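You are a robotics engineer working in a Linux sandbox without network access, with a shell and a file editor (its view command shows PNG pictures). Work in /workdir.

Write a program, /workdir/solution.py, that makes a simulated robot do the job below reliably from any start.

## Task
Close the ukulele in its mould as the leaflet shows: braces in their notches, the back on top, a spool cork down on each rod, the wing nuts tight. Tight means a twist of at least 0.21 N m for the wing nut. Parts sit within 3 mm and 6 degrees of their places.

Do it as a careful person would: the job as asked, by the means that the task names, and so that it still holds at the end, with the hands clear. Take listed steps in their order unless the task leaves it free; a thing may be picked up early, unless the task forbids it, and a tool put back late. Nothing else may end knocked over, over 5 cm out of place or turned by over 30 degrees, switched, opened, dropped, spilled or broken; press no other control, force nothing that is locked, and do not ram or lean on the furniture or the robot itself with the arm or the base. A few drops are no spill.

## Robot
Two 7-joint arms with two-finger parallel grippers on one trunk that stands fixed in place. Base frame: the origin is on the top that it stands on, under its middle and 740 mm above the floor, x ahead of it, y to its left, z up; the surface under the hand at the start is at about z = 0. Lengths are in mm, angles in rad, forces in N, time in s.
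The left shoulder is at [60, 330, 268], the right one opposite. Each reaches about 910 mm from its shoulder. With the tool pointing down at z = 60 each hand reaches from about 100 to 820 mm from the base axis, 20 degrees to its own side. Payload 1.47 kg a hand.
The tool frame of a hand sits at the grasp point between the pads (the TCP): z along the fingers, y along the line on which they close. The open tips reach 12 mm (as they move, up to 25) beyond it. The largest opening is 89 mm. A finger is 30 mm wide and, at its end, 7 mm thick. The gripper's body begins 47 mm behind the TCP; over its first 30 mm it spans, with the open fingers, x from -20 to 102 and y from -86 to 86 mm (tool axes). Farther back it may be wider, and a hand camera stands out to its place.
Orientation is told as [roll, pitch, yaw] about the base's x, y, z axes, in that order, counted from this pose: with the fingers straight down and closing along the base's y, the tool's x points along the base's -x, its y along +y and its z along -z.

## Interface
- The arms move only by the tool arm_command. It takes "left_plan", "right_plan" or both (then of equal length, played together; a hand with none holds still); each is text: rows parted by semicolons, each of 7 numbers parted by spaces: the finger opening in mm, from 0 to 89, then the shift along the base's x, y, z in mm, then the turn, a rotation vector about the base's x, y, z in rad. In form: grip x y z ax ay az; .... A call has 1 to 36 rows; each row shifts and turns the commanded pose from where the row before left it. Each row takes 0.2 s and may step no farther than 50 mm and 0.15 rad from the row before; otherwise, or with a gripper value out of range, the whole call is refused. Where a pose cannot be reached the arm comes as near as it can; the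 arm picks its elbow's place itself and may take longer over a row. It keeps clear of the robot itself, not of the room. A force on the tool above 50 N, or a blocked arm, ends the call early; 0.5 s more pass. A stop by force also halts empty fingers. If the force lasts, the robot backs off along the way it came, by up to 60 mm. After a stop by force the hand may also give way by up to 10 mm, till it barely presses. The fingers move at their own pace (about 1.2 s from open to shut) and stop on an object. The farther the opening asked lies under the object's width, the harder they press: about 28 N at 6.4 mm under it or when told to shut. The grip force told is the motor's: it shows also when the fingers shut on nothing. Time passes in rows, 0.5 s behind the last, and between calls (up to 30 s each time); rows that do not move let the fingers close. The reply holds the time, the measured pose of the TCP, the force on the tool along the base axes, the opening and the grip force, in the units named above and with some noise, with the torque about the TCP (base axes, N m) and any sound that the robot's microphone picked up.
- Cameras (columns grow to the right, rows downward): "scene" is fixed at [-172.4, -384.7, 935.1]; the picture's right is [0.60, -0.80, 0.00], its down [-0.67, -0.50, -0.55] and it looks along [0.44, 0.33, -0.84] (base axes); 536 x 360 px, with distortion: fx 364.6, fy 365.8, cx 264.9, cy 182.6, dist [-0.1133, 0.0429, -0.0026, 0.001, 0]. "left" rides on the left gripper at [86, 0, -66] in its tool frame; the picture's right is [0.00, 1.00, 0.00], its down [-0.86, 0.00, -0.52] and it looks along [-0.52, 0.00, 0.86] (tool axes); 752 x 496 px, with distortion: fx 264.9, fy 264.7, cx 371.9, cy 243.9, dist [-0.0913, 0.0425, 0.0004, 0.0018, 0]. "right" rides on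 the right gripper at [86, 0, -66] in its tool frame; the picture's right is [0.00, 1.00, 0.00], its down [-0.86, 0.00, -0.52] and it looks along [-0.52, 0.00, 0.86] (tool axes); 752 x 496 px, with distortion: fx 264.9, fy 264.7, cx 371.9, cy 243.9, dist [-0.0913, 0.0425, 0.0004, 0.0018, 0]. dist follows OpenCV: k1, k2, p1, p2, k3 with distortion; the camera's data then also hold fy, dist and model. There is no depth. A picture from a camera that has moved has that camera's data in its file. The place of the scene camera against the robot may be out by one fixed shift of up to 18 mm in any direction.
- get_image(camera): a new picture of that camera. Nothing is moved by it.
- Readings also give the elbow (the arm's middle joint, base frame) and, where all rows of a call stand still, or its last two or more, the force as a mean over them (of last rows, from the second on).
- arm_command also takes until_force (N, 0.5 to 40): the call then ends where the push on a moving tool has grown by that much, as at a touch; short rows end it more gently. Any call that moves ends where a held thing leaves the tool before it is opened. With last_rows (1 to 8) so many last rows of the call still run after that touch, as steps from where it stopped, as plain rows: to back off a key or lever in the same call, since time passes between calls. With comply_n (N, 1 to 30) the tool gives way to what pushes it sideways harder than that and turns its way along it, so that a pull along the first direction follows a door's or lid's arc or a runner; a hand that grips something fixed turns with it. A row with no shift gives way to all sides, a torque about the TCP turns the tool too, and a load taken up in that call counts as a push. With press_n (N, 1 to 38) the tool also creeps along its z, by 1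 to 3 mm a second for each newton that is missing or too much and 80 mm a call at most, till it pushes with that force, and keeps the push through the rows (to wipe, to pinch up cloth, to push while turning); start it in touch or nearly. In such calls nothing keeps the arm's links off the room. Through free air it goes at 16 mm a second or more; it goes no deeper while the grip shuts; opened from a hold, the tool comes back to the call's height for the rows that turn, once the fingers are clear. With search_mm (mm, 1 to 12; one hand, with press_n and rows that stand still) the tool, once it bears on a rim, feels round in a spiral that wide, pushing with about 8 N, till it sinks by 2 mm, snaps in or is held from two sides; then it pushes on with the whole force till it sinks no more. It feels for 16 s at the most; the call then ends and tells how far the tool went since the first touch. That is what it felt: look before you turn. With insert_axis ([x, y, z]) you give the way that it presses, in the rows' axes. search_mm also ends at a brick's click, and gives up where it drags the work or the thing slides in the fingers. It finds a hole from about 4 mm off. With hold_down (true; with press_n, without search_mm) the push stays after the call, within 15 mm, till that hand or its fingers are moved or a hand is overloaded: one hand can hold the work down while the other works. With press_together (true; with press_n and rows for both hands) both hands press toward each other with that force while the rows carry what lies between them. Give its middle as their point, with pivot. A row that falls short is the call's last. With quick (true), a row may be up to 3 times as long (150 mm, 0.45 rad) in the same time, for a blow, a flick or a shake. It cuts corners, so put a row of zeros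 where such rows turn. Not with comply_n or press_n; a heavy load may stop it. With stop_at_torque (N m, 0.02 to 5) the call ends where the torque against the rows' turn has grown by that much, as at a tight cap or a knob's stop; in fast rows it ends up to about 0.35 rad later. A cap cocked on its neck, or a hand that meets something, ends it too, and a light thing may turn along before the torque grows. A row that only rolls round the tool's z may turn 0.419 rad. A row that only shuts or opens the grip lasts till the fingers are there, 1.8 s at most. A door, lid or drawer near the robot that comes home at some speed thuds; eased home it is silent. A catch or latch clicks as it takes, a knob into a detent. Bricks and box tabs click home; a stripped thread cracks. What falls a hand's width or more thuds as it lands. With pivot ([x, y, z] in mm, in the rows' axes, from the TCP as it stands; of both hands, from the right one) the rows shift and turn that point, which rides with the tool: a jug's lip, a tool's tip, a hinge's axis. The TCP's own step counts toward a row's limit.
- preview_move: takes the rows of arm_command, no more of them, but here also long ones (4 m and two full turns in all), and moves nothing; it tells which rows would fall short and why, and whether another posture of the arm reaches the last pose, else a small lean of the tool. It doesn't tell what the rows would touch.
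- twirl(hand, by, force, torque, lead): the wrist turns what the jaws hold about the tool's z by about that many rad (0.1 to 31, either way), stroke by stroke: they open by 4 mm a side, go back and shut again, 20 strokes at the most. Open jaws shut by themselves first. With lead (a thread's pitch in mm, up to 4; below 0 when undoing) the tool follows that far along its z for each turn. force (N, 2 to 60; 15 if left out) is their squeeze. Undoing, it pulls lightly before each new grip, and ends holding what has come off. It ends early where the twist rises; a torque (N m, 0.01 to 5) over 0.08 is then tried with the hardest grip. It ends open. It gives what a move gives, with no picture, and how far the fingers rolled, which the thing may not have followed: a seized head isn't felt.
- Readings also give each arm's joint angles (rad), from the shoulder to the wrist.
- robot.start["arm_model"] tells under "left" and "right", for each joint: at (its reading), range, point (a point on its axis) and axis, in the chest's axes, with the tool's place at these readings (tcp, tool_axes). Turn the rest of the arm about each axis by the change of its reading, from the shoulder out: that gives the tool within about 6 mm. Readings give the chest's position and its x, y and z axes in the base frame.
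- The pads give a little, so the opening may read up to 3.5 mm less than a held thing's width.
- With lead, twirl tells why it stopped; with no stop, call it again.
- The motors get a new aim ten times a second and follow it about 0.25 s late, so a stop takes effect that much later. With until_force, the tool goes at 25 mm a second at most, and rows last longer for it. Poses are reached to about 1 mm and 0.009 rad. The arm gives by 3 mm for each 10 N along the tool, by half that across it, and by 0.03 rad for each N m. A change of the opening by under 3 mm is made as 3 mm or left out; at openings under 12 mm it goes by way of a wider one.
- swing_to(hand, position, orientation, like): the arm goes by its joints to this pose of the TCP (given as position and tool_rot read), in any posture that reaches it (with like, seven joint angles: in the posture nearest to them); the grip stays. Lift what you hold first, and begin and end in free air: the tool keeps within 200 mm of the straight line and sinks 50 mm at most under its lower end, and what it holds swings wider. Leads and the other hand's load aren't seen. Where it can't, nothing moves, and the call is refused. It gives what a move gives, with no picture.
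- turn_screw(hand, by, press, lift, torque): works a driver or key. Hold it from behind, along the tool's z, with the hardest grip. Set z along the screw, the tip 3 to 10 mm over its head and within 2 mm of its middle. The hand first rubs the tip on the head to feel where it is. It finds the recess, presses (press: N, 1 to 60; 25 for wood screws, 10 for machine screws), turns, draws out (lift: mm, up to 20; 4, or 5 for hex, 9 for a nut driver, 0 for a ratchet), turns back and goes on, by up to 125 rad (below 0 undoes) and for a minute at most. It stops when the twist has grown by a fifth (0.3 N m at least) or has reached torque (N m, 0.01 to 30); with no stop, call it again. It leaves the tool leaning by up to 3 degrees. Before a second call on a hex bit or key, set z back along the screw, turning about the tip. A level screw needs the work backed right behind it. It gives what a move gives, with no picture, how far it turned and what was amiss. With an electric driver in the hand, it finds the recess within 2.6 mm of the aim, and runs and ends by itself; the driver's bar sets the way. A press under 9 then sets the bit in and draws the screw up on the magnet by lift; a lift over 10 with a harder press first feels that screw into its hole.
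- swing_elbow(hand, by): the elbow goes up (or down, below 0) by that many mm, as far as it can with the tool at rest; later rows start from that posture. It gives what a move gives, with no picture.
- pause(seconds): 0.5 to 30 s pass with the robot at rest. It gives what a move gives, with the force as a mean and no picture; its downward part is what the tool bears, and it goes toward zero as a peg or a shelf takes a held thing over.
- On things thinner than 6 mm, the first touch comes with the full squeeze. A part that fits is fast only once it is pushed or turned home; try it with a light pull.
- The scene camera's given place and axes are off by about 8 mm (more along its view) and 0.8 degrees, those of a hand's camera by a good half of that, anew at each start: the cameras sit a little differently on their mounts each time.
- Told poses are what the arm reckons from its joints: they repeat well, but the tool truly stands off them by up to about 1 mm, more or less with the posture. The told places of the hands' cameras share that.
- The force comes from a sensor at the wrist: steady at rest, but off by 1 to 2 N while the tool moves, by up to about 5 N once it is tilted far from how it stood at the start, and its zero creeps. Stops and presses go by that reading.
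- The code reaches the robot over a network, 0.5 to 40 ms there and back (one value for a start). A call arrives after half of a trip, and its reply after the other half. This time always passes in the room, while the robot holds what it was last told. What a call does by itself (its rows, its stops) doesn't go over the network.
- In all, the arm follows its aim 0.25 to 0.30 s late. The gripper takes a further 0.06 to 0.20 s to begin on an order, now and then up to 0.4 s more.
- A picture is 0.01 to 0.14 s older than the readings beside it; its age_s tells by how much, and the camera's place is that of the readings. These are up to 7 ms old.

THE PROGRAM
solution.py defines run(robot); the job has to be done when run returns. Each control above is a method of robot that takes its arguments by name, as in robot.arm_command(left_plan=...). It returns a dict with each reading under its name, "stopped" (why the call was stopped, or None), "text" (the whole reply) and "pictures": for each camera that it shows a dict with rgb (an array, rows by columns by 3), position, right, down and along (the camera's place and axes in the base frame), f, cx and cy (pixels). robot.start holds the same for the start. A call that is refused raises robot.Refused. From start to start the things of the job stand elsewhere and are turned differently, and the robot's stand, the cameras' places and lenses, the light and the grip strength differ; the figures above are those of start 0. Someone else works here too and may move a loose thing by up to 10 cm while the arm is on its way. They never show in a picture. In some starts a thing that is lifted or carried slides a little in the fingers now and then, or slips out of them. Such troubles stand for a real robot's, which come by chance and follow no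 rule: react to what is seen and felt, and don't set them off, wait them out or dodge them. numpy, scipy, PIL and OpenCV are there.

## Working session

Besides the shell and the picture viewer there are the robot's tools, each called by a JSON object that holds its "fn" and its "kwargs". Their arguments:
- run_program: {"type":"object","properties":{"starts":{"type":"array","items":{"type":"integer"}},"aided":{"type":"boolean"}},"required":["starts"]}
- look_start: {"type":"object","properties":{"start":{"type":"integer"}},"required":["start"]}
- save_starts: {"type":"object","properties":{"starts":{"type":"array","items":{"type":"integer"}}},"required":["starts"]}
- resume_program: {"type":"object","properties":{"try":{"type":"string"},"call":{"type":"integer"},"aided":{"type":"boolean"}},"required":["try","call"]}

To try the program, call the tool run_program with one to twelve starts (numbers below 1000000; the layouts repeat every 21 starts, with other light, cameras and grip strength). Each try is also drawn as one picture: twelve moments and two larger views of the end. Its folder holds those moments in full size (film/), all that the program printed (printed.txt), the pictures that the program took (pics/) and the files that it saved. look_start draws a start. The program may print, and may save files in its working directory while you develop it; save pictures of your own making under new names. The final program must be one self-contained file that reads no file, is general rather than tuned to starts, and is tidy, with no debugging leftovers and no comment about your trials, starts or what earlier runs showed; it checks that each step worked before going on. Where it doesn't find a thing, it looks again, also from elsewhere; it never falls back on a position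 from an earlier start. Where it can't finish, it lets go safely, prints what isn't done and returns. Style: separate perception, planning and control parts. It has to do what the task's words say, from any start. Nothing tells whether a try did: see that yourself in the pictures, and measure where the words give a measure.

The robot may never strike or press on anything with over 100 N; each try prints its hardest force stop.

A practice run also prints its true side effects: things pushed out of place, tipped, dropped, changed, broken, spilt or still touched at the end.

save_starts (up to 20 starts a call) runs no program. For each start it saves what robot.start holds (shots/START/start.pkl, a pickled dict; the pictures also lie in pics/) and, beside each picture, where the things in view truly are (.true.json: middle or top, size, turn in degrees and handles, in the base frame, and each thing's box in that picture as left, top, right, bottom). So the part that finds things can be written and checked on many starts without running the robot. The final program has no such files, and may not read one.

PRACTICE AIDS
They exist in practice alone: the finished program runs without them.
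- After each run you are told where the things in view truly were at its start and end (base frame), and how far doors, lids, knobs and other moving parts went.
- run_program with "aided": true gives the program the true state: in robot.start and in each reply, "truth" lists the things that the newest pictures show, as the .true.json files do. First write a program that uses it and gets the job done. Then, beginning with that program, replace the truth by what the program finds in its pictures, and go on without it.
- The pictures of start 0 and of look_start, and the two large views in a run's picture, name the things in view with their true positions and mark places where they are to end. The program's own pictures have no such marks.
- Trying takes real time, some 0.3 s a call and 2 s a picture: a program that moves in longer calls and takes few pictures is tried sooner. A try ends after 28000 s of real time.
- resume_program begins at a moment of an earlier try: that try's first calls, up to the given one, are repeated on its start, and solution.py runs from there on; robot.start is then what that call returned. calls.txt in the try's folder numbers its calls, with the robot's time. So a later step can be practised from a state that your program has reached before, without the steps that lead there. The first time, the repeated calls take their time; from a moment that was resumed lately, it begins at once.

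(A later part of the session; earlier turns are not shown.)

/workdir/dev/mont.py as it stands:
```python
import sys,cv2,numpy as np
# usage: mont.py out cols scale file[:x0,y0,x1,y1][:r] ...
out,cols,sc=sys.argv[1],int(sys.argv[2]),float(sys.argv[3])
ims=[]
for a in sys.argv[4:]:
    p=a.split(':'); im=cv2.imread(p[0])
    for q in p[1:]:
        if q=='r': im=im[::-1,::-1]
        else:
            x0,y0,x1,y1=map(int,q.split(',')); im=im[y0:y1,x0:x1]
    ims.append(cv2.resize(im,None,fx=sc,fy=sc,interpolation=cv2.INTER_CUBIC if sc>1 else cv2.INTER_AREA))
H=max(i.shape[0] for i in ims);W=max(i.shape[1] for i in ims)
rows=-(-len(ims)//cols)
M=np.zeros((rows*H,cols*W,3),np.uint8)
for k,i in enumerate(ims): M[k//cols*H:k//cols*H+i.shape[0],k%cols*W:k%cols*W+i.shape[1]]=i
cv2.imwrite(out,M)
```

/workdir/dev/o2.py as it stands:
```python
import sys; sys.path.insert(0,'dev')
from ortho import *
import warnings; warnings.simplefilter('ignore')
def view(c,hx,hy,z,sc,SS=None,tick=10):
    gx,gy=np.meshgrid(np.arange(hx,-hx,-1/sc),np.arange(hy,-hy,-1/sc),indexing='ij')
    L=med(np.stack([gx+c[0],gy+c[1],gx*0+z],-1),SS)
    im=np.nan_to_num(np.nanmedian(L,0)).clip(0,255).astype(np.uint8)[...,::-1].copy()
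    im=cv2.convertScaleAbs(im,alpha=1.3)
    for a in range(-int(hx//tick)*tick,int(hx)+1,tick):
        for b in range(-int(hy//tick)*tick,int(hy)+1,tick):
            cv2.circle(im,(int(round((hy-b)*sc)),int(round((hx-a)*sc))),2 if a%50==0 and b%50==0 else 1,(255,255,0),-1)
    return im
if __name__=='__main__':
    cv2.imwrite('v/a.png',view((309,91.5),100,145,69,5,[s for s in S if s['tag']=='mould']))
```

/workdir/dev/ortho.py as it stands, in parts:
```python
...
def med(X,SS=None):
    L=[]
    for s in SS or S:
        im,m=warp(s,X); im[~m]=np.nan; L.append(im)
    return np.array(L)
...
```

{"fn": "run_program", "kwargs": {"starts": [0,14,19,8], "aided": true}}

```text
start 0: the program ran to its end; ended at 99 s after 53 calls; force stops 5, the hardest at 64 N; side effects: none; picture: runs/009_start0/film.png
truly, at the start (base frame, mm): middle brace middle [67.0, -102.0, 7.0], turned 156.0 degrees; short brace middle [80.0, 180.0, 7.0], turned -18.0 degrees; long brace middle [105.0, 88.0, 9.0], turned 94.0 degrees; ukulele back middle [325.0, 328.0, 13.0], turned 176.0 degrees; clamp spool middle [330.0, -85.0, 9.0], turned -157.0 degrees; clamp spool middle [-17.0, -84.0, 9.0], turned -76.0 degrees; clamp spool middle [551.0, -240.0, 9.0], turned 87.0 degrees; clamp spool middle [248.0, -218.0, 9.0], turned -149.0 degrees; clamp spool middle [393.0, -136.0, 9.0], turned -100.0 degrees; wing nut middle [256.0, -139.0, 7.0], turned 50.0 degrees; wing nut middle [199.0, -119.0, 7.0], turned -173.0 degrees; wing nut middle [54.0, -220.0, 7.0], turned 164.0 degrees; wing nut middle [590.0, -121.0, 7.0], turned -38.0 degrees; wing nut middle [373.0, -206.0, 7.0], turned 66.0 degrees; rectifier valve middle [368.0, -289.0, 57.0], turned -90.0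 degrees; ukulele leaflet middle [566.0, 127.0, 133.0], turned -89.0 degrees
truly, at the end (base frame, mm): middle brace middle [67.0, -102.0, 7.0], turned 156.0 degrees; short brace middle [80.0, 180.0, 7.0], turned -18.0 degrees; long brace middle [105.0, 88.0, 9.0], turned 94.0 degrees; ukulele back middle [325.0, 328.0, 13.0], turned 176.0 degrees; clamp spool middle [330.0, -85.0, 9.0], turned -157.0 degrees; clamp spool middle [-17.0, -84.0, 9.0], turned -76.0 degrees; clamp spool middle [551.0, -240.0, 9.0], turned 87.0 degrees; clamp spool middle [248.0, -218.0, 9.0], turned -149.0 degrees; clamp spool middle [393.0, -136.0, 9.0], turned -100.0 degrees; wing nut middle [256.0, -139.0, 7.0], turned 50.0 degrees; wing nut middle [199.0, -119.0, 7.0], turned -173.0 degrees; wing nut middle [54.0, -220.0, 7.0], turned 164.0 degrees; wing nut middle [590.0, -121.0, 7.0], turned -38.0 degrees; wing nut middle [373.0, -206.0, 7.0], turned 66.0 degrees; care kit middle [233.0, 625.0, 15.0], turned -90.0 degrees; pointer knob middle [176.0, -559.0, 8.0], turned -80.0 degrees
swing right 1 [ 0.15  0.58 -0.1   0.84  0.05  1.72  2.72] [ 0.14  0.43 -0.09  1.06  0.07  1.62  2.71] 2.0 stopped (right hand): the force on the tool passed its limit at 52 N (the readings are from after the stop); the commanded pose is now the measured one
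swing right 1 [ 0.22  0.49  0.04  0.98 -0.02  1.67 -1.88] [ 0.11  0.33 -0.06  1.22  0.06  1.51  2.41] 1.9 stopped (right hand): the force on the tool passed its limit at 64 N (the readings are from after the stop); the commanded pose is now the measured one
swing right 1 [ 0.26  0.16  0.19  1.5   0.09  1.73 -2.68] [ 0.08  0.25 -0.02  1.34  0.06  1.46  2.05] 2.0 stopped (right hand): the force on the tool passed its limit at 50 N (the readings are from after the stop); the commanded pose is now the measured one
swing right 1 [ 1.01  0.03 -0.04  2.02  0.    1.09 -0.6 ] [ 0.84  0.02  0.13  2.02  0.    1.09 -0.6 ] 4.4 None
swing right 2 [ 0.62 -0.42 -0.42  2.05 -0.29  1.29 -0.91] [ 0.63 -0.42 -0.43  2.04 -0.29  1.29 -0.9 ] 3.1 None
swing right 2 [ 0.02 -0.75 -0.68  1.98 -0.45  1.77 -2.64] [ 0.03 -0.76 -0.68  1.98 -0.45  1.77 -2.64] 2.6 None
swing left 1 [ 0.01  0.56 -0.02  0.88  0.01  1.7  -2.64] [ 0.18  0.5   0.02  1.02  0.11  1.64 -2.27] 1.4 stopped (left hand): the force on the tool passed its limit at 50 N (the readings are from after the stop); the commanded pose is now the measured one
swing left 1 [-0.14  0.62 -0.03  0.78  0.02  1.74  2.48] [-0.16  0.52 -0.03  0.92  0.    1.73  2.47] 2.0 stopped (left hand): the force on the tool passed its limit at 50 N (the readings are from after the stop); the commanded pose is now the measured one
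swing left 2 [ 0.43 -0.03  0.08  1.63 -0.07  1.65 -0.07] [ 0.3  -0.03  0.21  1.64 -0.07  1.65 -0.07] 3.7 None
swing left 2 [ 0.73 -0.29 -0.04  2.35 -0.01  1.08 -2.44] [ 0.72 -0.28 -0.03  2.35 -0.01  1.08 -2.45] 3.4 None
time 99.3
real s 130 cpu 2

start 14: the program ran to its end; ended at 74 s after 42 calls; force stops 1, the hardest at 50 N; side effects: none; picture: runs/009_start14/film.png
truly, at the start (base frame, mm): middle brace middle [85.0, 635.0, 7.0], turned 133.0 degrees; short brace middle [231.0, 684.0, 4.0], turned -153.0 degrees; long brace middle [170.0, 538.0, 10.0], turned 75.0 degrees; ukulele back middle [378.0, 758.0, 13.0], turned 180.0 degrees; clamp spool middle [103.0, 443.0, 9.0], turned -121.0 degrees; clamp spool middle [64.0, 220.0, 9.0], turned 106.0 degrees; clamp spool middle [450.0, 208.0, 9.0], turned -112.0 degrees; clamp spool middle [316.0, 241.0, 9.0], turned -156.0 degrees; clamp spool middle [590.0, 199.0, 9.0], turned -158.0 degrees; wing nut middle [288.0, 318.0, 7.0], turned 45.0 degrees; wing nut middle [245.0, 224.0, 7.0], turned -30.0 degrees; wing nut middle [409.0, 286.0, 7.0], turned 21.0 degrees; wing nut middle [484.0, 490.0, 7.0], turned -101.0 degrees; wing nut middle [138.0, 384.0, 7.0], turned 125.0 degrees; rectifier valve middle [418.0, 111.0, 57.0], turned -90.0 degrees; small valve middle [418.0, 57.0, 43.0], turned -90.0 degrees
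truly, at the end (base frame, mm): middle brace middle [85.0, 635.0, 7.0], turned 133.0 degrees; short brace middle [231.0, 684.0, 4.0], turned -153.0 degrees; long brace middle [170.0, 538.0, 10.0], turned 75.0 degrees; ukulele back middle [378.0, 758.0, 13.0], turned 180.0 degrees; clamp spool middle [103.0, 443.0, 9.0], turned -121.0 degrees; clamp spool middle [64.0, 220.0, 9.0], turned 106.0 degrees; clamp spool middle [450.0, 208.0, 9.0], turned -112.0 degrees; clamp spool middle [316.0, 241.0, 9.0], turned -156.0 degrees; clamp spool middle [590.0, 199.0, 9.0], turned -158.0 degrees; wing nut middle [288.0, 318.0, 7.0], turned 45.0 degrees; wing nut middle [245.0, 224.0, 7.0], turned -30.0 degrees; wing nut middle [409.0, 286.0, 7.0], turned 21.0 degrees; wing nut middle [138.0, 384.0, 7.0], turned 125.0 degrees; brace rest middle [198.0, 497.0, 4.0], turned -90.0 degrees
no posture right [356. 518. 224.]
no posture right [330. 544. 224.]
no posture right [330. 492. 224.]
no posture right [304. 518. 224.]
swing right 1 [ 0.02 -0.75 -0.68  1.98 -0.45  1.77 -2.64] [ 0.09 -0.67 -0.6   1.93 -0.4   1.74 -2.63] 1.8 stopped (right hand): the force on the tool passed its limit at 50 N (the readings are from after the stop); the commanded pose is now the measured one
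swing left 2 [-0.65 -0.47  0.41  2.02  0.14  1.79  2.64] [-0.65 -0.47  0.4   2.02  0.14  1.79  2.64] 2.5 None
swing left 2 [ 0.73 -0.4   0.38  2.05  0.02  1.7   2.64] [ 0.69 -0.41  0.41  2.05  0.03  1.71  2.62] 2.3 None
no posture left [655.98756408 898.         343.99045759]
time 74.4
real s 102 cpu 2

start 19: the program ran to its end; ended at 108 s after 53 calls; force stops 0; side effects: none; picture: runs/009_start19/film.png
truly, at the start (base frame, mm): middle brace middle [170.0, 110.0, 4.0], turned -3.0 degrees; short brace middle [467.0, 397.0, 7.0], turned -11.0 degrees; long brace middle [114.0, 122.0, 7.0], turned 169.0 degrees; ukulele back middle [324.0, 426.0, 13.0], turned 84.0 degrees; clamp spool middle [327.0, -52.0, 9.0], turned -162.0 degrees; clamp spool middle [103.0, -181.0, 9.0], turned 84.0 degrees; clamp spool middle [398.0, -68.0, 9.0], turned 112.0 degrees; clamp spool middle [97.0, -55.0, 9.0], turned 133.0 degrees; clamp spool middle [595.0, -117.0, 9.0], turned 89.0 degrees; wing nut middle [154.0, -108.0, 7.0], turned -99.0 degrees; wing nut middle [437.0, -143.0, 7.0], turned 118.0 degrees; wing nut middle [469.0, -82.0, 7.0], turned 113.0 degrees; wing nut middle [347.0, -114.0, 7.0], turned 77.0 degrees; wing nut middle [529.0, -145.0, 7.0], turned -142.0 degrees; ukulele leaflet middle [615.0, 147.0, 133.0], turned -90.0 degrees; rectifier valve middle [418.0, -239.0, 57.0], turned -90.0 degrees
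truly, at the end (base frame, mm): middle brace middle [170.0, 110.0, 4.0], turned -3.0 degrees; short brace middle [467.0, 397.0, 7.0], turned -11.0 degrees; long brace middle [114.0, 122.0, 7.0], turned 169.0 degrees; ukulele back middle [324.0, 426.0, 13.0], turned 84.0 degrees; clamp spool middle [327.0, -52.0, 9.0], turned -162.0 degrees; clamp spool middle [103.0, -181.0, 9.0], turned 84.0 degrees; clamp spool middle [398.0, -68.0, 9.0], turned 112.0 degrees; clamp spool middle [97.0, -55.0, 9.0], turned 133.0 degrees; clamp spool middle [595.0, -117.0, 9.0], turned 89.0 degrees; wing nut middle [154.0, -108.0, 7.0], turned -99.0 degrees; wing nut middle [437.0, -143.0, 7.0], turned 118.0 degrees; wing nut middle [469.0, -82.0, 7.0], turned 113.0 degrees; wing nut middle [347.0, -114.0, 7.0], turned 77.0 degrees; wing nut middle [529.0, -145.0, 7.0], turned -142.0 degrees; fretboard oil bottle middle [94.0, 595.0, 44.0], turned -105.0 degrees; wax pot middle [94.0, 667.0, 27.0], turned -95.0 degrees
swing right 1 [ 0.2  -0.07 -0.08  1.76  0.15  1.66 -2.52] [ 0.36 -0.06 -0.24  1.76  0.14  1.66 -2.52] 6.6 None
swing right 2 [ 0.56 -0.23 -0.29  1.83 -0.21  1.7  -0.96] [ 0.54 -0.22 -0.27  1.83 -0.21  1.7  -0.96] 3.2 None
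swing right 2 [ 0.02 -0.75 -0.68  1.98 -0.45  1.77 -2.64] [ 0.03 -0.76 -0.68  1.98 -0.46  1.77 -2.64] 2.6 None
swing left 2 [ 0.17 -0.1   0.03  1.61  0.03  1.32 -1.02] [ 0.03 -0.09  0.16  1.6   0.05  1.33 -1.03] 4.9 None
swing left 2 [ 0.56 -0.48 -0.1   2.51 -0.05  1.12 -2.64] [ 0.56 -0.48 -0.1   2.51 -0.05  1.11 -2.65] 2.5 None
time 107.8
real s 135 cpu 2

start 8: the program ran to its end; ended at 102 s after 53 calls; force stops 0; side effects: none; picture: runs/009_start8/film.png
truly, at the start (base frame, mm): middle brace middle [225.0, -109.0, 9.0], turned 23.0 degrees; short brace middle [413.0, 250.0, 7.0], turned -90.0 degrees; long brace middle [81.0, -126.0, 7.0], turned 4.0 degrees; ukulele back middle [442.0, 358.0, 13.0], turned 177.0 degrees; clamp spool middle [178.0, -309.0, 9.0], turned -106.0 degrees; clamp spool middle [99.0, -9.0, 9.0], turned -156.0 degrees; clamp spool middle [348.0, -207.0, 9.0], turned -178.0 degrees; clamp spool middle [337.0, -134.0, 9.0], turned -72.0 degrees; clamp spool middle [658.0, -307.0, 9.0], turned 28.0 degrees; wing nut middle [273.0, -248.0, 7.0], turned 2.0 degrees; wing nut middle [88.0, 83.0, 7.0], turned 125.0 degrees; wing nut middle [644.0, -216.0, 7.0], turned -59.0 degrees; wing nut middle [400.0, -262.0, 7.0], turned 98.0 degrees; wing nut middle [484.0, -145.0, 7.0], turned -10.0 degrees; rectifier valve middle [418.0, -339.0, 57.0], turned -90.0 degrees; power valve middle [333.0, -339.0, 49.0], turned -90.0 degrees
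truly, at the end (base frame, mm): middle brace middle [225.0, -109.0, 9.0], turned 23.0 degrees; short brace middle [413.0, 250.0, 7.0], turned -90.0 degrees; long brace middle [81.0, -126.0, 7.0], turned 4.0 degrees; ukulele back middle [442.0, 358.0, 13.0], turned 177.0 degrees; clamp spool middle [178.0, -309.0, 9.0], turned -106.0 degrees; clamp spool middle [99.0, -9.0, 9.0], turned -156.0 degrees; clamp spool middle [348.0, -207.0, 9.0], turned -178.0 degrees; clamp spool middle [337.0, -134.0, 9.0], turned -72.0 degrees; clamp spool middle [658.0, -307.0, 9.0], turned 28.0 degrees; wing nut middle [273.0, -248.0, 7.0], turned 2.0 degrees; wing nut middle [88.0, 83.0, 7.0], turned 125.0 degrees; wing nut middle [644.0, -216.0, 7.0], turned -59.0 degrees; wing nut middle [400.0, -262.0, 7.0], turned 98.0 degrees; wing nut middle [484.0, -145.0, 7.0], turned -10.0 degrees; nut grease bottle middle [94.0, 635.0, 36.0], turned -85.0 degrees; polish bottle middle [94.0, 705.0, 52.0], turned -80.0 degrees
swing right 2 [ 0.47 -0.31 -0.22  1.92 -0.22  1.67 -0.98] [ 0.48 -0.3  -0.22  1.92 -0.22  1.67 -0.97] 3.1 None
swing right 2 [ 0.02 -0.75 -0.68  1.98 -0.45  1.77 -2.64] [ 0.03 -0.76 -0.68  1.98 -0.46  1.77 -2.64] 2.7 None
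swing left 2 [ 0.16 -0.07  0.08  1.53 -0.07  1.42 -0.44] [ 0.06 -0.07  0.18  1.53 -0.06  1.42 -0.44] 4.2 None
swing left 2 [ 0.61 -0.35  0.01  2.4   0.    1.09 -2.52] [ 0.58 -0.35  0.04  2.4   0.01  1.09 -2.53] 3.1 None
time 101.7
real s 123 cpu 2
```

```bash
cd /workdir; ls runs
```

```text
003_start0
004_start0
005_start0
006_start0
007_start0
008_start0
009_start0
009_start14
009_start19
009_start8
```

```bash
cd /workdir; python3 - <<'E'
import pickle,numpy as np
for n in (0,14,19,8):
    L=pickle.load(open(f'runs/009_start{n}/log.pkl','rb')); print(n,L[0][3]%1000,L[-1][3]%1000)
    k=0
    for name,kw,r,t in L[1:]:
        if name=='note': continue
        k+=1
        if r.get('stopped'): h=kw['hand']; print(k,h,np.round(kw['position']),r[h+'_position'],r[h+'_tool_rot'],r[h+'_contact_force'],r[h+'_elbow'],r['text'][-200:].replace('\n',' | '))
E
ls runs/009_start0/film runs/009_start0/pics | tr '\n' ' '
```

```text
0 249.64695405960083 380.0970094203949
7 right [ 665. -271.  364.] [646.5, -277.1, 372.7] [0.014, -0.04, 0.489] [-5.7, -0.8, 1.0] [228.9, -311.0, 512.0]  0.0, 1.0]] | stops so far: 1, the hardest at 52 N | stopped (right hand): the force on the tool passed its limit at 52 N (the readings are from after the stop); the commanded pose is now the measured one
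9 right [ 636. -184.  364.] [640.4, -283.5, 369.6] [-0.023, -0.082, 0.785] [-0.3, 0.3, -1.4] [205.0, -317.0, 527.9]  0.0, 1.0]] | stops so far: 2, the hardest at 64 N | stopped (right hand): the force on the tool passed its limit at 64 N (the readings are from after the stop); the commanded pose is now the measured one
11 right [ 466. -112.  344.] [625.7, -280.7, 373.1] [-0.061, -0.096, 1.148] [-0.3, -0.3, -0.2] [184.0, -321.0, 539.0]  0.0, 1.0]] | stops so far: 3, the hardest at 64 N | stopped (right hand): the force on the tool passed its limit at 50 N (the readings are from after the stop); the commanded pose is now the measured one
31 left [665. 329. 364.] [638.9, 186.9, 349.4] [-0.063, 0.103, 0.665] [-0.5, -0.3, -0.9] [243.9, 296.2, 500.1] , 0.0, 1.0]] | stops so far: 4, the hardest at 64 N | stopped (left hand): the force on the tool passed its limit at 50 N (the readings are from after the stop); the commanded pose is now the measured one
41 left [665. 427. 364.] [640.2, 433.0, 368.4] [-0.011, 0.03, -0.492] [-1.7, 0.1, 0.9] [249.1, 360.9, 496.1] , 0.0, 1.0]] | stops so far: 5, the hardest at 64 N | stopped (left hand): the force on the tool passed its limit at 50 N (the readings are from after the stop); the commanded pose is now the measured one
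14 250.22200059890747 352.635333776474
3 right [ 200. -620.  400.] [257.8, -591.9, 424.0] [-0.005, -0.054, -1.0] [0.4, 3.9, 0.1] [-86.0, -373.2, 524.0] 0001, 1.0]] | stops so far: 1, the hardest at 50 N | stopped (right hand): the force on the tool passed its limit at 50 N (the readings are from after the stop); the commanded pose is now the measured one
19 249.94579243659973 385.40629625320435
8 249.14436888694763 371.96044158935547
runs/009_start0/film: 00_0s.png 01_9s.png 02_25s.png 03_32s.png 04_45s.png 05_51s.png 06_63s.png 07_69s.png 08_82s.png 09_88s.png 10_99s.png 11_99s.png  runs/009_start0/pics: 000_left.json 000_left.png 000_right.json 000_right.png 000_scene.json 000_scene.png 005_right.json 005_right.png 007_right.json 007_right.png 009_right.json 009_right.png 012_right.json 012_right.png 014_right.json 014_right.png 016_right.json 016_right.png 019_right.json 019_right.png 022_right.json 022_right.png 024_right.json 024_right.png 027_right.json 027_right.png 032_left.json 032_left.png 035_left.json 035_left.png 037_left.json 037_left.png 039_left.json 039_left.png 042_left.json 042_left.png 045_left.json 045_left.png 048_left.json 048_left.png 051_left.json 051_left.png 053_left.json 053_left.png 057_left.json 057_left.png 060_left.json 060_left.png 062_left.json 062_left.png 065_left.json 065_left.png 067_scene.json 067_scene.png 
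```

View /workdir/runs/009_start0/film.png

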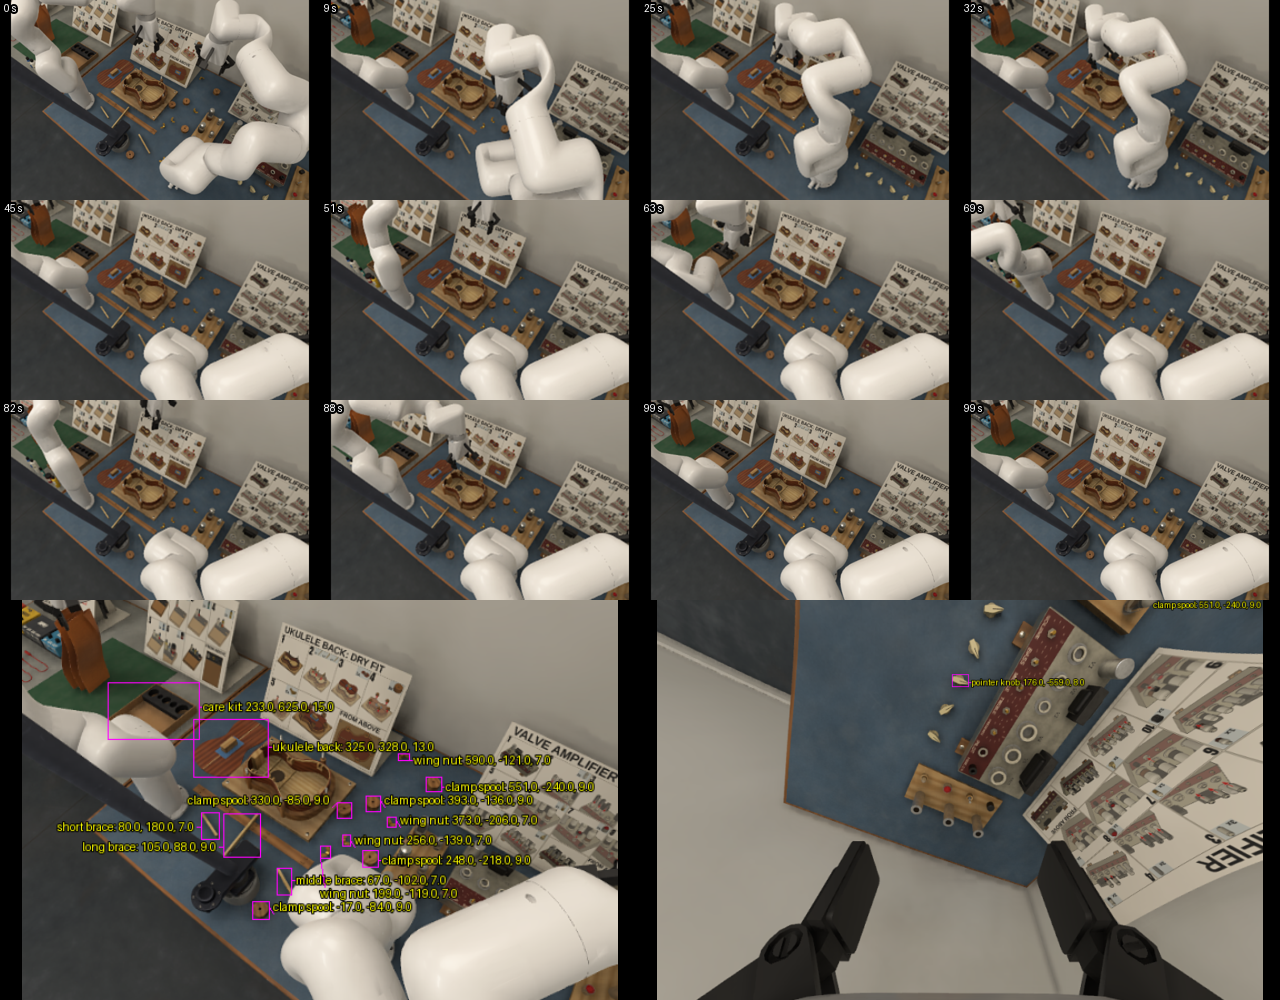

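```bash
cd /workdir
python3 dev/mont.py v/a.png 3 0.8 runs/009_start8/pics/0{05,07,09,11,13,15,17,19,21}_right.png 2>&1 | tail -1; ls runs/009_start8/pics/*.png | tr '\n' ' '
```

```text
runs/009_start8/pics/000_left.png runs/009_start8/pics/000_right.png runs/009_start8/pics/000_scene.png runs/009_start8/pics/005_right.png runs/009_start8/pics/008_right.png runs/009_start8/pics/010_right.png runs/009_start8/pics/012_right.png runs/009_start8/pics/015_right.png runs/009_start8/pics/017_right.png runs/009_start8/pics/020_right.png runs/009_start8/pics/023_right.png runs/009_start8/pics/025_right.png runs/009_start8/pics/028_right.png runs/009_start8/pics/033_left.png runs/009_start8/pics/036_left.png runs/009_start8/pics/038_left.png runs/009_start8/pics/040_left.png runs/009_start8/pics/043_left.png runs/009_start8/pics/046_left.png runs/009_start8/pics/049_left.png runs/009_start8/pics/052_left.png runs/009_start8/pics/054_left.png runs/009_start8/pics/058_left.png runs/009_start8/pics/061_left.png runs/009_start8/pics/063_left.png runs/009_start8/pics/066_left.png runs/009_start8/pics/068_scene.png 
```

```bash
cd /workdir; python3 dev/mont.py v/a.png 2 1 runs/009_start8/pics/0{05,08,12,17}_right.png runs/009_start8/pics/0{33,46}_left.png
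```

```text
(no output)
```

View /workdir/v/a.png

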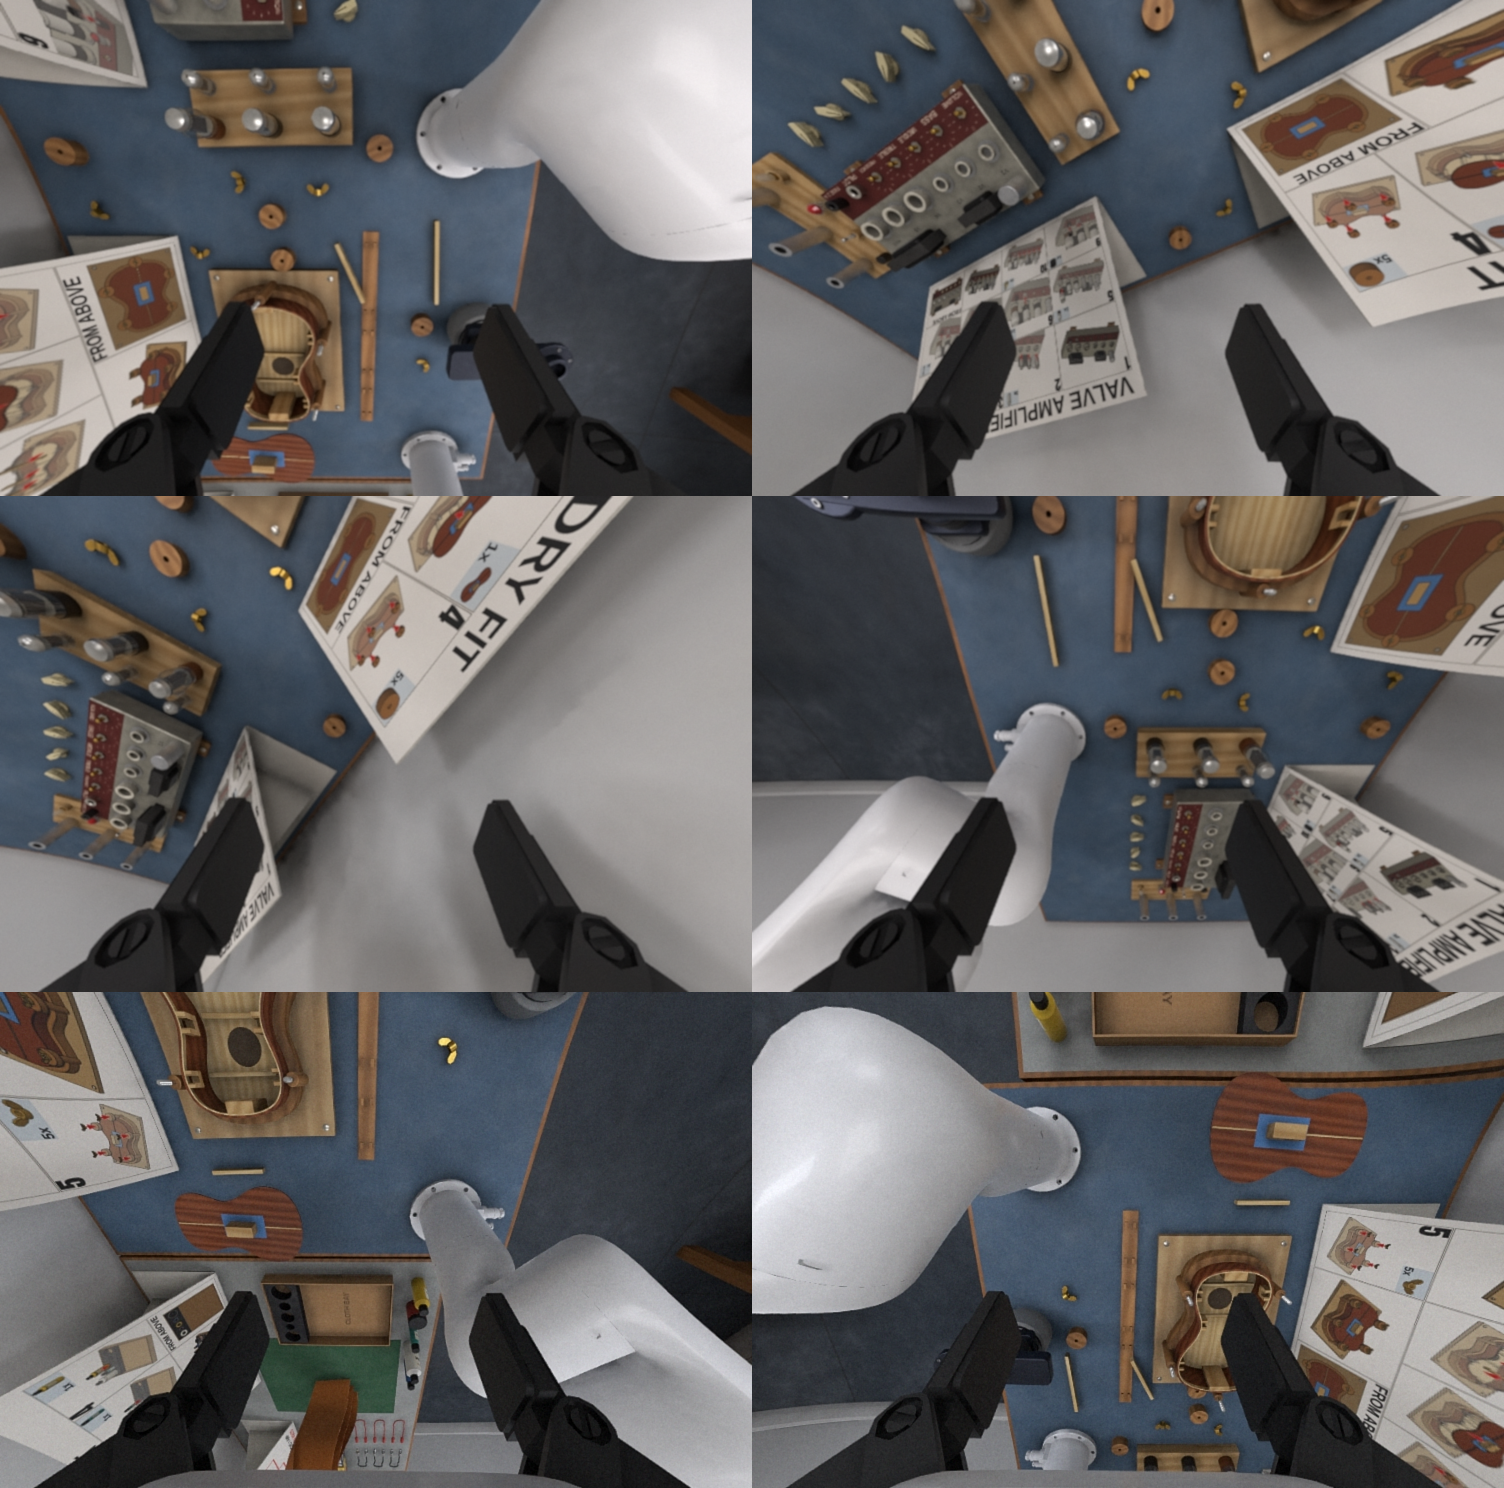

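```bash
cd /workdir; cat > dev/m1.py <<'E'
import sys; sys.path.insert(0,'dev')
from o2 import *
M=[s for s in S if s['tag']=='mould']; print(len(M),len(S))
cv2.imwrite('v/a.png',view((308.4,90),100,145,69.5,5,M))
B=[s for s in S if s['tag']=='back']
cv2.imwrite('v/b.png',view((325,328),130,90,3,4,B))
E
python3 dev/m1.py
```

```text
30 33
```

View /workdir/v/a.png

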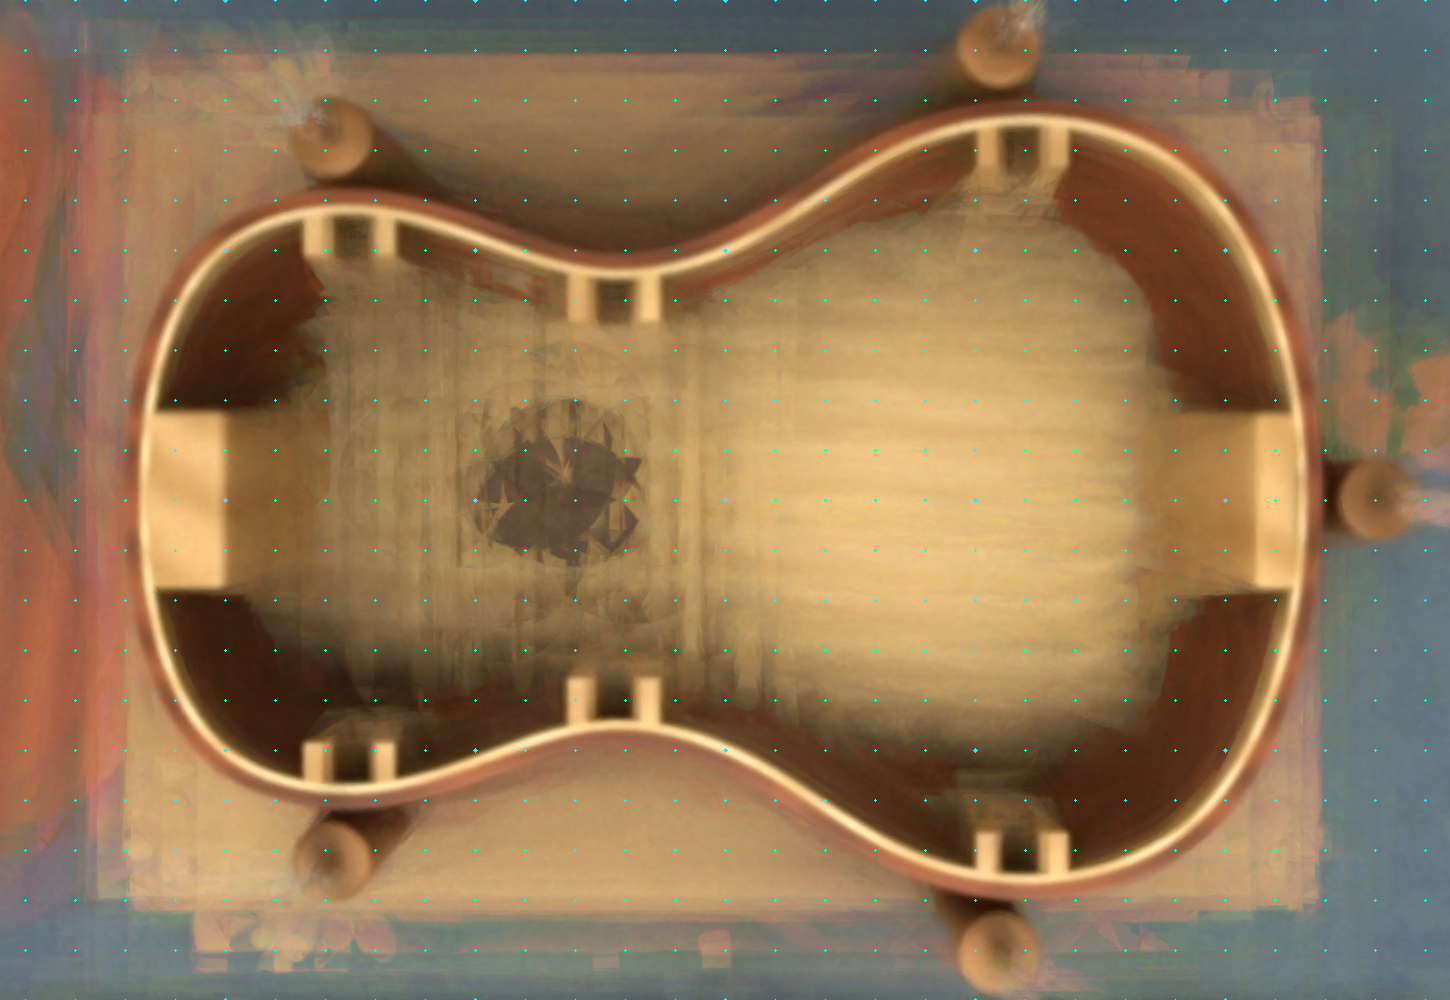

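View /workdir/v/b.png

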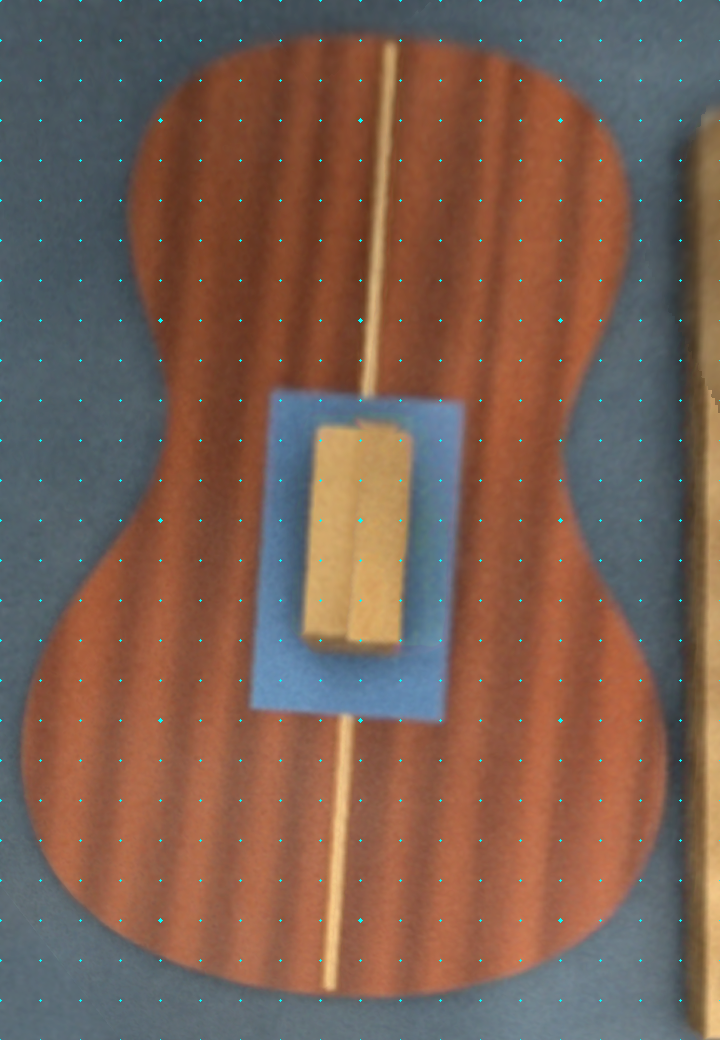

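```bash
cd /workdir; cat > dev/m2.py <<'E'
import sys; sys.path.insert(0,'dev')
from o2 import *
from scipy.interpolate import CubicSpline
from scipy.optimize import least_squares
from scipy.ndimage import gaussian_filter1d
np.set_printoptions(precision=2,suppress=True,linewidth=170)
M=[s for s in S if s['tag']=='mould']; B=[s for s in S if s['tag']=='back']
def trace(SS,c,yaw,z,ch,r0):
    a=np.radians(np.arange(0,360,1.)); out=[]
    rr=np.arange(-5,5,.1)[None]+r0(a)[:,None]
    P=np.stack([c[0]+rr*np.sin(a-yaw)[:,None],c[1]+rr*np.cos(a-yaw)[:,None],rr*0+z],-1)
    L=med(P,SS); im=np.nan_to_num(np.nanmedian(L,0))@ch
    g=-gaussian_filter1d(im,3,axis=1,order=1); k=g[:,5:-5].argmax(1)+5
    r=rr[np.arange(360),k]; return np.stack([c[0]+r*np.sin(a-yaw),c[1]+r*np.cos(a-yaw)],-1)
kn=np.array([0,12,22,30,38,46,54,62,70,78,88,100,112,122,132,142,154,166,180.])
def fit(P,c,yaw,r):
    def f(x):
        d=P-x[:2]; a=np.abs((np.arctan2(d[:,0],d[:,1])+x[2]+np.pi)%(2*np.pi)-np.pi)
        sp=CubicSpline(np.radians(kn),x[3:],bc_type='clamped'); return np.r_[np.hypot(*d.T)-sp(a),10*(x[3]-x[-1])]
    s=least_squares(f,np.r_[c,yaw,r],loss='cauchy',f_scale=.2); print(s.x[:2],np.degrees(s.x[2]),s.x[3:].round(1).tolist(),np.median(abs(s.fun))); return s.x
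r=np.array([117,117,115,109,96,78,61,52,48,46.5,50,61,77,90,102,110,115,116,117.])
x=np.r_[308.4,90,0,r]
for it in range(4):
    sp=CubicSpline(np.radians(kn),x[3:],bc_type='clamped'); r0=lambda a:sp(np.pi-abs(a-np.pi))
    x=fit(trace(M,x[:2],x[2],69.5,np.array([0,1,0.]),r0),x[:2],x[2],x[3:])
xm=x.copy()
x=np.r_[325,328,np.radians(176+180-90-360),x[3:]+4]
for it in range(4):
    sp=CubicSpline(np.radians(kn),x[3:],bc_type='clamped'); r0=lambda a:sp(np.pi-abs(a-np.pi))
    x=fit(trace(B,x[:2],x[2],2.5,np.array([1,0,-1.]),r0),x[:2],x[2],x[3:])
a=np.radians(np.arange(0,181,1)); 
for v in (xm,x):
    sp=CubicSpline(np.radians(kn),v[3:],bc_type='clamped'); print((sp(a)*np.sin(a)).max())
E
python3 dev/m2.py
```

```text
[308.59  90.46] -0.020119090524282488 [116.8, 117.1, 115.6, 109.3, 95.8, 75.6, 59.8, 52.4, 49.2, 48.5, 50.1, 56.8, 72.4, 88.7, 102.7, 112.7, 117.1, 117.2, 116.8] 0.057392315005188266
[308.61  90.46] -0.03227837643691064 [116.8, 117.1, 115.6, 109.3, 95.7, 75.6, 59.7, 52.4, 49.2, 48.4, 50.1, 56.7, 71.9, 88.7, 102.7, 112.8, 117.1, 117.2, 116.8] 0.07396449852458886
[308.61  90.44] -0.03514889522112496 [116.8, 117.1, 115.6, 109.3, 95.7, 75.6, 59.7, 52.4, 49.2, 48.4, 50.1, 56.7, 72.0, 88.7, 102.7, 112.7, 117.1, 117.1, 116.8] 0.0901636995697288
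[308.6   90.45] -0.02881547335842909 [116.8, 117.1, 115.6, 109.3, 95.7, 75.6, 59.8, 52.4, 49.2, 48.4, 50.1, 56.7, 72.0, 88.7, 102.7, 112.7, 117.1, 117.1, 116.8] 0.08729062975906743
[326.28 328.15] -93.63234220979548 [120.6, 120.4, 118.9, 113.4, 101.8, 83.2, 65.4, 56.3, 52.8, 52.2, 54.2, 62.0, 78.6, 94.4, 107.5, 116.8, 120.7, 120.8, 120.6] 0.266161648394899
[326.31 328.1 ] -93.71327131561141 [120.5, 120.5, 118.9, 113.5, 101.8, 84.1, 66.2, 56.5, 52.9, 52.3, 54.0, 61.9, 78.0, 94.4, 107.5, 116.8, 120.8, 120.8, 120.5] 0.2741576660558209
[326.33 328.09] -93.65676445466617 [120.6, 120.1, 118.8, 113.3, 101.7, 83.5, 66.4, 56.3, 52.9, 52.2, 54.0, 61.9, 78.5, 94.4, 107.6, 116.9, 120.8, 120.9, 120.6] 0.26102849686918717
[326.36 328.1 ] -93.73299877183952 [120.6, 120.1, 118.8, 113.1, 101.9, 84.1, 66.1, 56.6, 52.9, 52.3, 54.0, 61.9, 78.0, 94.2, 107.5, 116.8, 120.9, 120.9, 120.6] 0.26482055289237394
76.8493705626404
80.93774710088542
```

```bash
cd /workdir; cat > dev/load.py <<'E'
import pickle,cv2,numpy as np,sys,glob,os,importlib.util,json
np.set_printoptions(precision=2,suppress=True,linewidth=170)
def module(files=None):
    src=''.join(open(f).read() for f in (files or sorted(glob.glob('/workdir/src/*.py'))))
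    open('/workdir/dev/_all.py','w').write(src)
    spec=importlib.util.spec_from_file_location('sol','/workdir/dev/_all.py'); S=importlib.util.module_from_spec(spec); sys.modules['sol']=S; spec.loader.exec_module(S); return S
def load(run):
    """yields log entries with rgb restored"""
    d='/workdir/runs/'+run; L=pickle.load(open(d+'/log.pkl','rb'))
    files={}
    for f in glob.glob(d+'/pics/*.png'):
        im=cv2.imread(f)[...,::-1]; files[int(im.sum())]=f
    for name,kw,r,t in L:
        for c,p in (r.get('pictures') or {}).items():
            f=files.get(p['sum'])
            if f: p['rgb']=cv2.imread(f)[...,::-1].copy(); p['file']=f
    return L
def shots(run):
    L=load(run); last={}; tag=None; out=[]
    for name,kw,r,t in L:
        if name=='note': tag=kw.get('tag'); continue
        last.update({k:v for k,v in r.items() if k not in('pictures','truth')})
        if name=='get_image': out.append(dict(cam=kw['camera'],data=r['pictures'][kw['camera']],tag=tag,last=dict(last),truth=r.get('truth')))
    return L[0][2],out
def truths(n):
    th={}
    for c in ('scene','left','right'):
        for x in json.load(open(f'/workdir/shots/{n}/pics/000_{c}.true.json'))['things']: th[(x['name'],tuple(x['centre']))]=x
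    return list(th.values())
E
cat > dev/c1.py <<'E'
import sys; sys.path.insert(0,'dev')
from load import *
for run in ('009_start0','009_start14','009_start19','009_start8'):
    st,S=shots(run)
    for cam in('left','right'):
        o=[]
        for s in S:
            if s['cam']!=cam: continue
            assert 'rgb' in s['data']
            im=cv2.GaussianBlur(s['data']['rgb'].astype(np.float32),(0,0),1.2)+2; l=np.log(im); u=l[...,2]-l[...,0]; v=l[...,1]-(l[...,0]+l[...,2])/2
            m=(u>.2)&(im[...,1]>35)
            o.append((np.median(u[m]),np.median(v[m]),np.median(im[...,1][m]),m.mean()))
        print(run,cam,np.array(o).T)
E
python3 dev/c1.py
```

```text
009_start0 left [[ 0.23  0.24  0.22  0.22  0.24  0.25  0.25  0.25  0.24  0.25  0.23  0.24  0.24]
 [ 0.03  0.03  0.03  0.03  0.03  0.03  0.03  0.03  0.03  0.04  0.03  0.03  0.03]
 [80.34 70.92 66.46 70.59 75.68 76.41 77.62 71.9  69.69 66.81 70.01 79.27 68.63]
 [ 0.1   0.16  0.06  0.04  0.06  0.18  0.12  0.16  0.07  0.2   0.15  0.18  0.27]]
009_start0 right [[ 0.23  0.22  0.22  0.21  0.21  0.22  0.23  0.22  0.22  0.22]
 [ 0.04  0.03  0.03  0.03  0.03  0.03  0.03  0.03  0.03  0.03]
 [70.3  74.23 77.19 74.85 79.83 77.69 83.49 90.16 86.85 85.54]
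 [ 0.15  0.08  0.04  0.04  0.04  0.18  0.17  0.08  0.11  0.17]]
009_start14 left [[  0.3    0.3    0.28   0.29   0.3    0.31   0.3    0.3    0.3    0.3    0.31   0.31   0.31   0.31   0.31   0.29   0.3    0.3 ]
 [  0.02   0.02   0.02   0.02   0.02   0.02   0.02   0.02   0.02   0.02   0.02   0.02   0.02   0.02   0.02   0.02   0.02   0.02]
 [ 88.17  73.32  75.05  82.15  79.38  81.12 101.7   85.23  79.09 108.11  82.11  95.86 106.99 103.07  78.85 102.77  91.29  89.55]
 [  0.32   0.24   0.21   0.1    0.19   0.25   0.19   0.19   0.1    0.22   0.12   0.25   0.15   0.25   0.28   0.24   0.24   0.3 ]]
009_start14 right []
009_start19 left [[ 0.31  0.32  0.29  0.32  0.33  0.33  0.33  0.32  0.32  0.32  0.3   0.31  0.31]
 [ 0.03  0.03  0.02  0.03  0.03  0.03  0.03  0.03  0.03  0.03  0.02  0.02  0.03]
 [84.24 70.01 78.99 75.07 72.18 72.93 76.8  78.28 75.3  73.82 86.65 77.91 80.01]
 [ 0.21  0.16  0.06  0.06  0.17  0.2   0.15  0.07  0.15  0.27  0.21  0.24  0.29]]
009_start19 right [[ 0.32  0.33  0.32  0.32  0.32  0.33  0.33  0.31  0.32  0.32]
 [ 0.01  0.01  0.01  0.01  0.01  0.01  0.01  0.    0.01  0.01]
 [82.65 79.86 76.63 79.01 83.47 78.06 77.34 94.57 81.37 83.72]
 [ 0.26  0.32  0.12  0.21  0.24  0.24  0.27  0.21  0.24  0.28]]
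009_start8 left [[ 0.37  0.39  0.37  0.4   0.39  0.39  0.36  0.39  0.39  0.39  0.38  0.38  0.38]
 [ 0.    0.    0.    0.01  0.01  0.   -0.    0.01  0.01  0.    0.    0.    0.  ]
 [75.48 76.17 75.4  68.01 69.41 76.1  61.75 67.56 68.51 72.36 76.   79.08 79.39]
 [ 0.22  0.2   0.11  0.04  0.09  0.25  0.19  0.11  0.08  0.29  0.27  0.32  0.29]]
009_start8 right [[ 0.35  0.35  0.35  0.34  0.34  0.35  0.34  0.33  0.33  0.33]
 [ 0.    0.    0.    0.    0.    0.    0.   -0.   -0.    0.  ]
 [76.73 73.37 64.17 79.07 79.98 73.21 80.05 81.28 87.91 91.24]
 [ 0.28  0.23  0.12  0.17  0.24  0.23  0.29  0.26  0.31  0.27]]
```

```bash
cd /workdir; cat > dev/c2.py <<'E'
import sys; sys.path.insert(0,'dev')
from load import *
o=[]
for run,ks in (('009_start0',(0,12)),('009_start8',(0,11))):
    st,S=shots(run)
    for k in ks:
        rgb=S[k]['data']['rgb']; im=cv2.GaussianBlur(rgb.astype(np.float32),(0,0),1)+4; l=np.log(im); u=l[...,2]-l[...,0]; v=l[...,1]-(l[...,0]+l[...,2])/2
        print(np.median(u[478:494,250:500]),np.median(v[478:494,250:500]),np.histogram(u[:290],np.arange(-.2,.6,.04))[0]//100)
        o.append(np.hstack([rgb[...,::-1],cv2.applyColorMap(np.clip((u+.2)*320,0,255).astype(np.uint8),cv2.COLORMAP_TURBO),cv2.applyColorMap(np.clip((v+.2)*600,0,255).astype(np.uint8),cv2.COLORMAP_TURBO)]))
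cv2.imwrite('v/a.png',cv2.resize(np.vstack(o),None,fx=.75,fy=.75,interpolation=cv2.INTER_AREA))
E
python3 dev/c2.py
```

```text
-0.06238222 0.020051003 [203 649  74  13  11  18   8  12  48 251 348  94   0   0   0   0   0   0   0]
-0.10515165 0.015260458 [339 799  39  16   5   5   6   8  18  99 153  18   0   0   0   0   1   1   0]
-0.0576725 -0.015408516 [ 11  31  89 137 613  44  23  25  93  14  12  21 171 440 197   1   0   0   0]
0.030535936 -0.013528109 [ 16  18  26  68 160  97  35  15  18  13   9  13  34 191 314 153   7   0   0]
```

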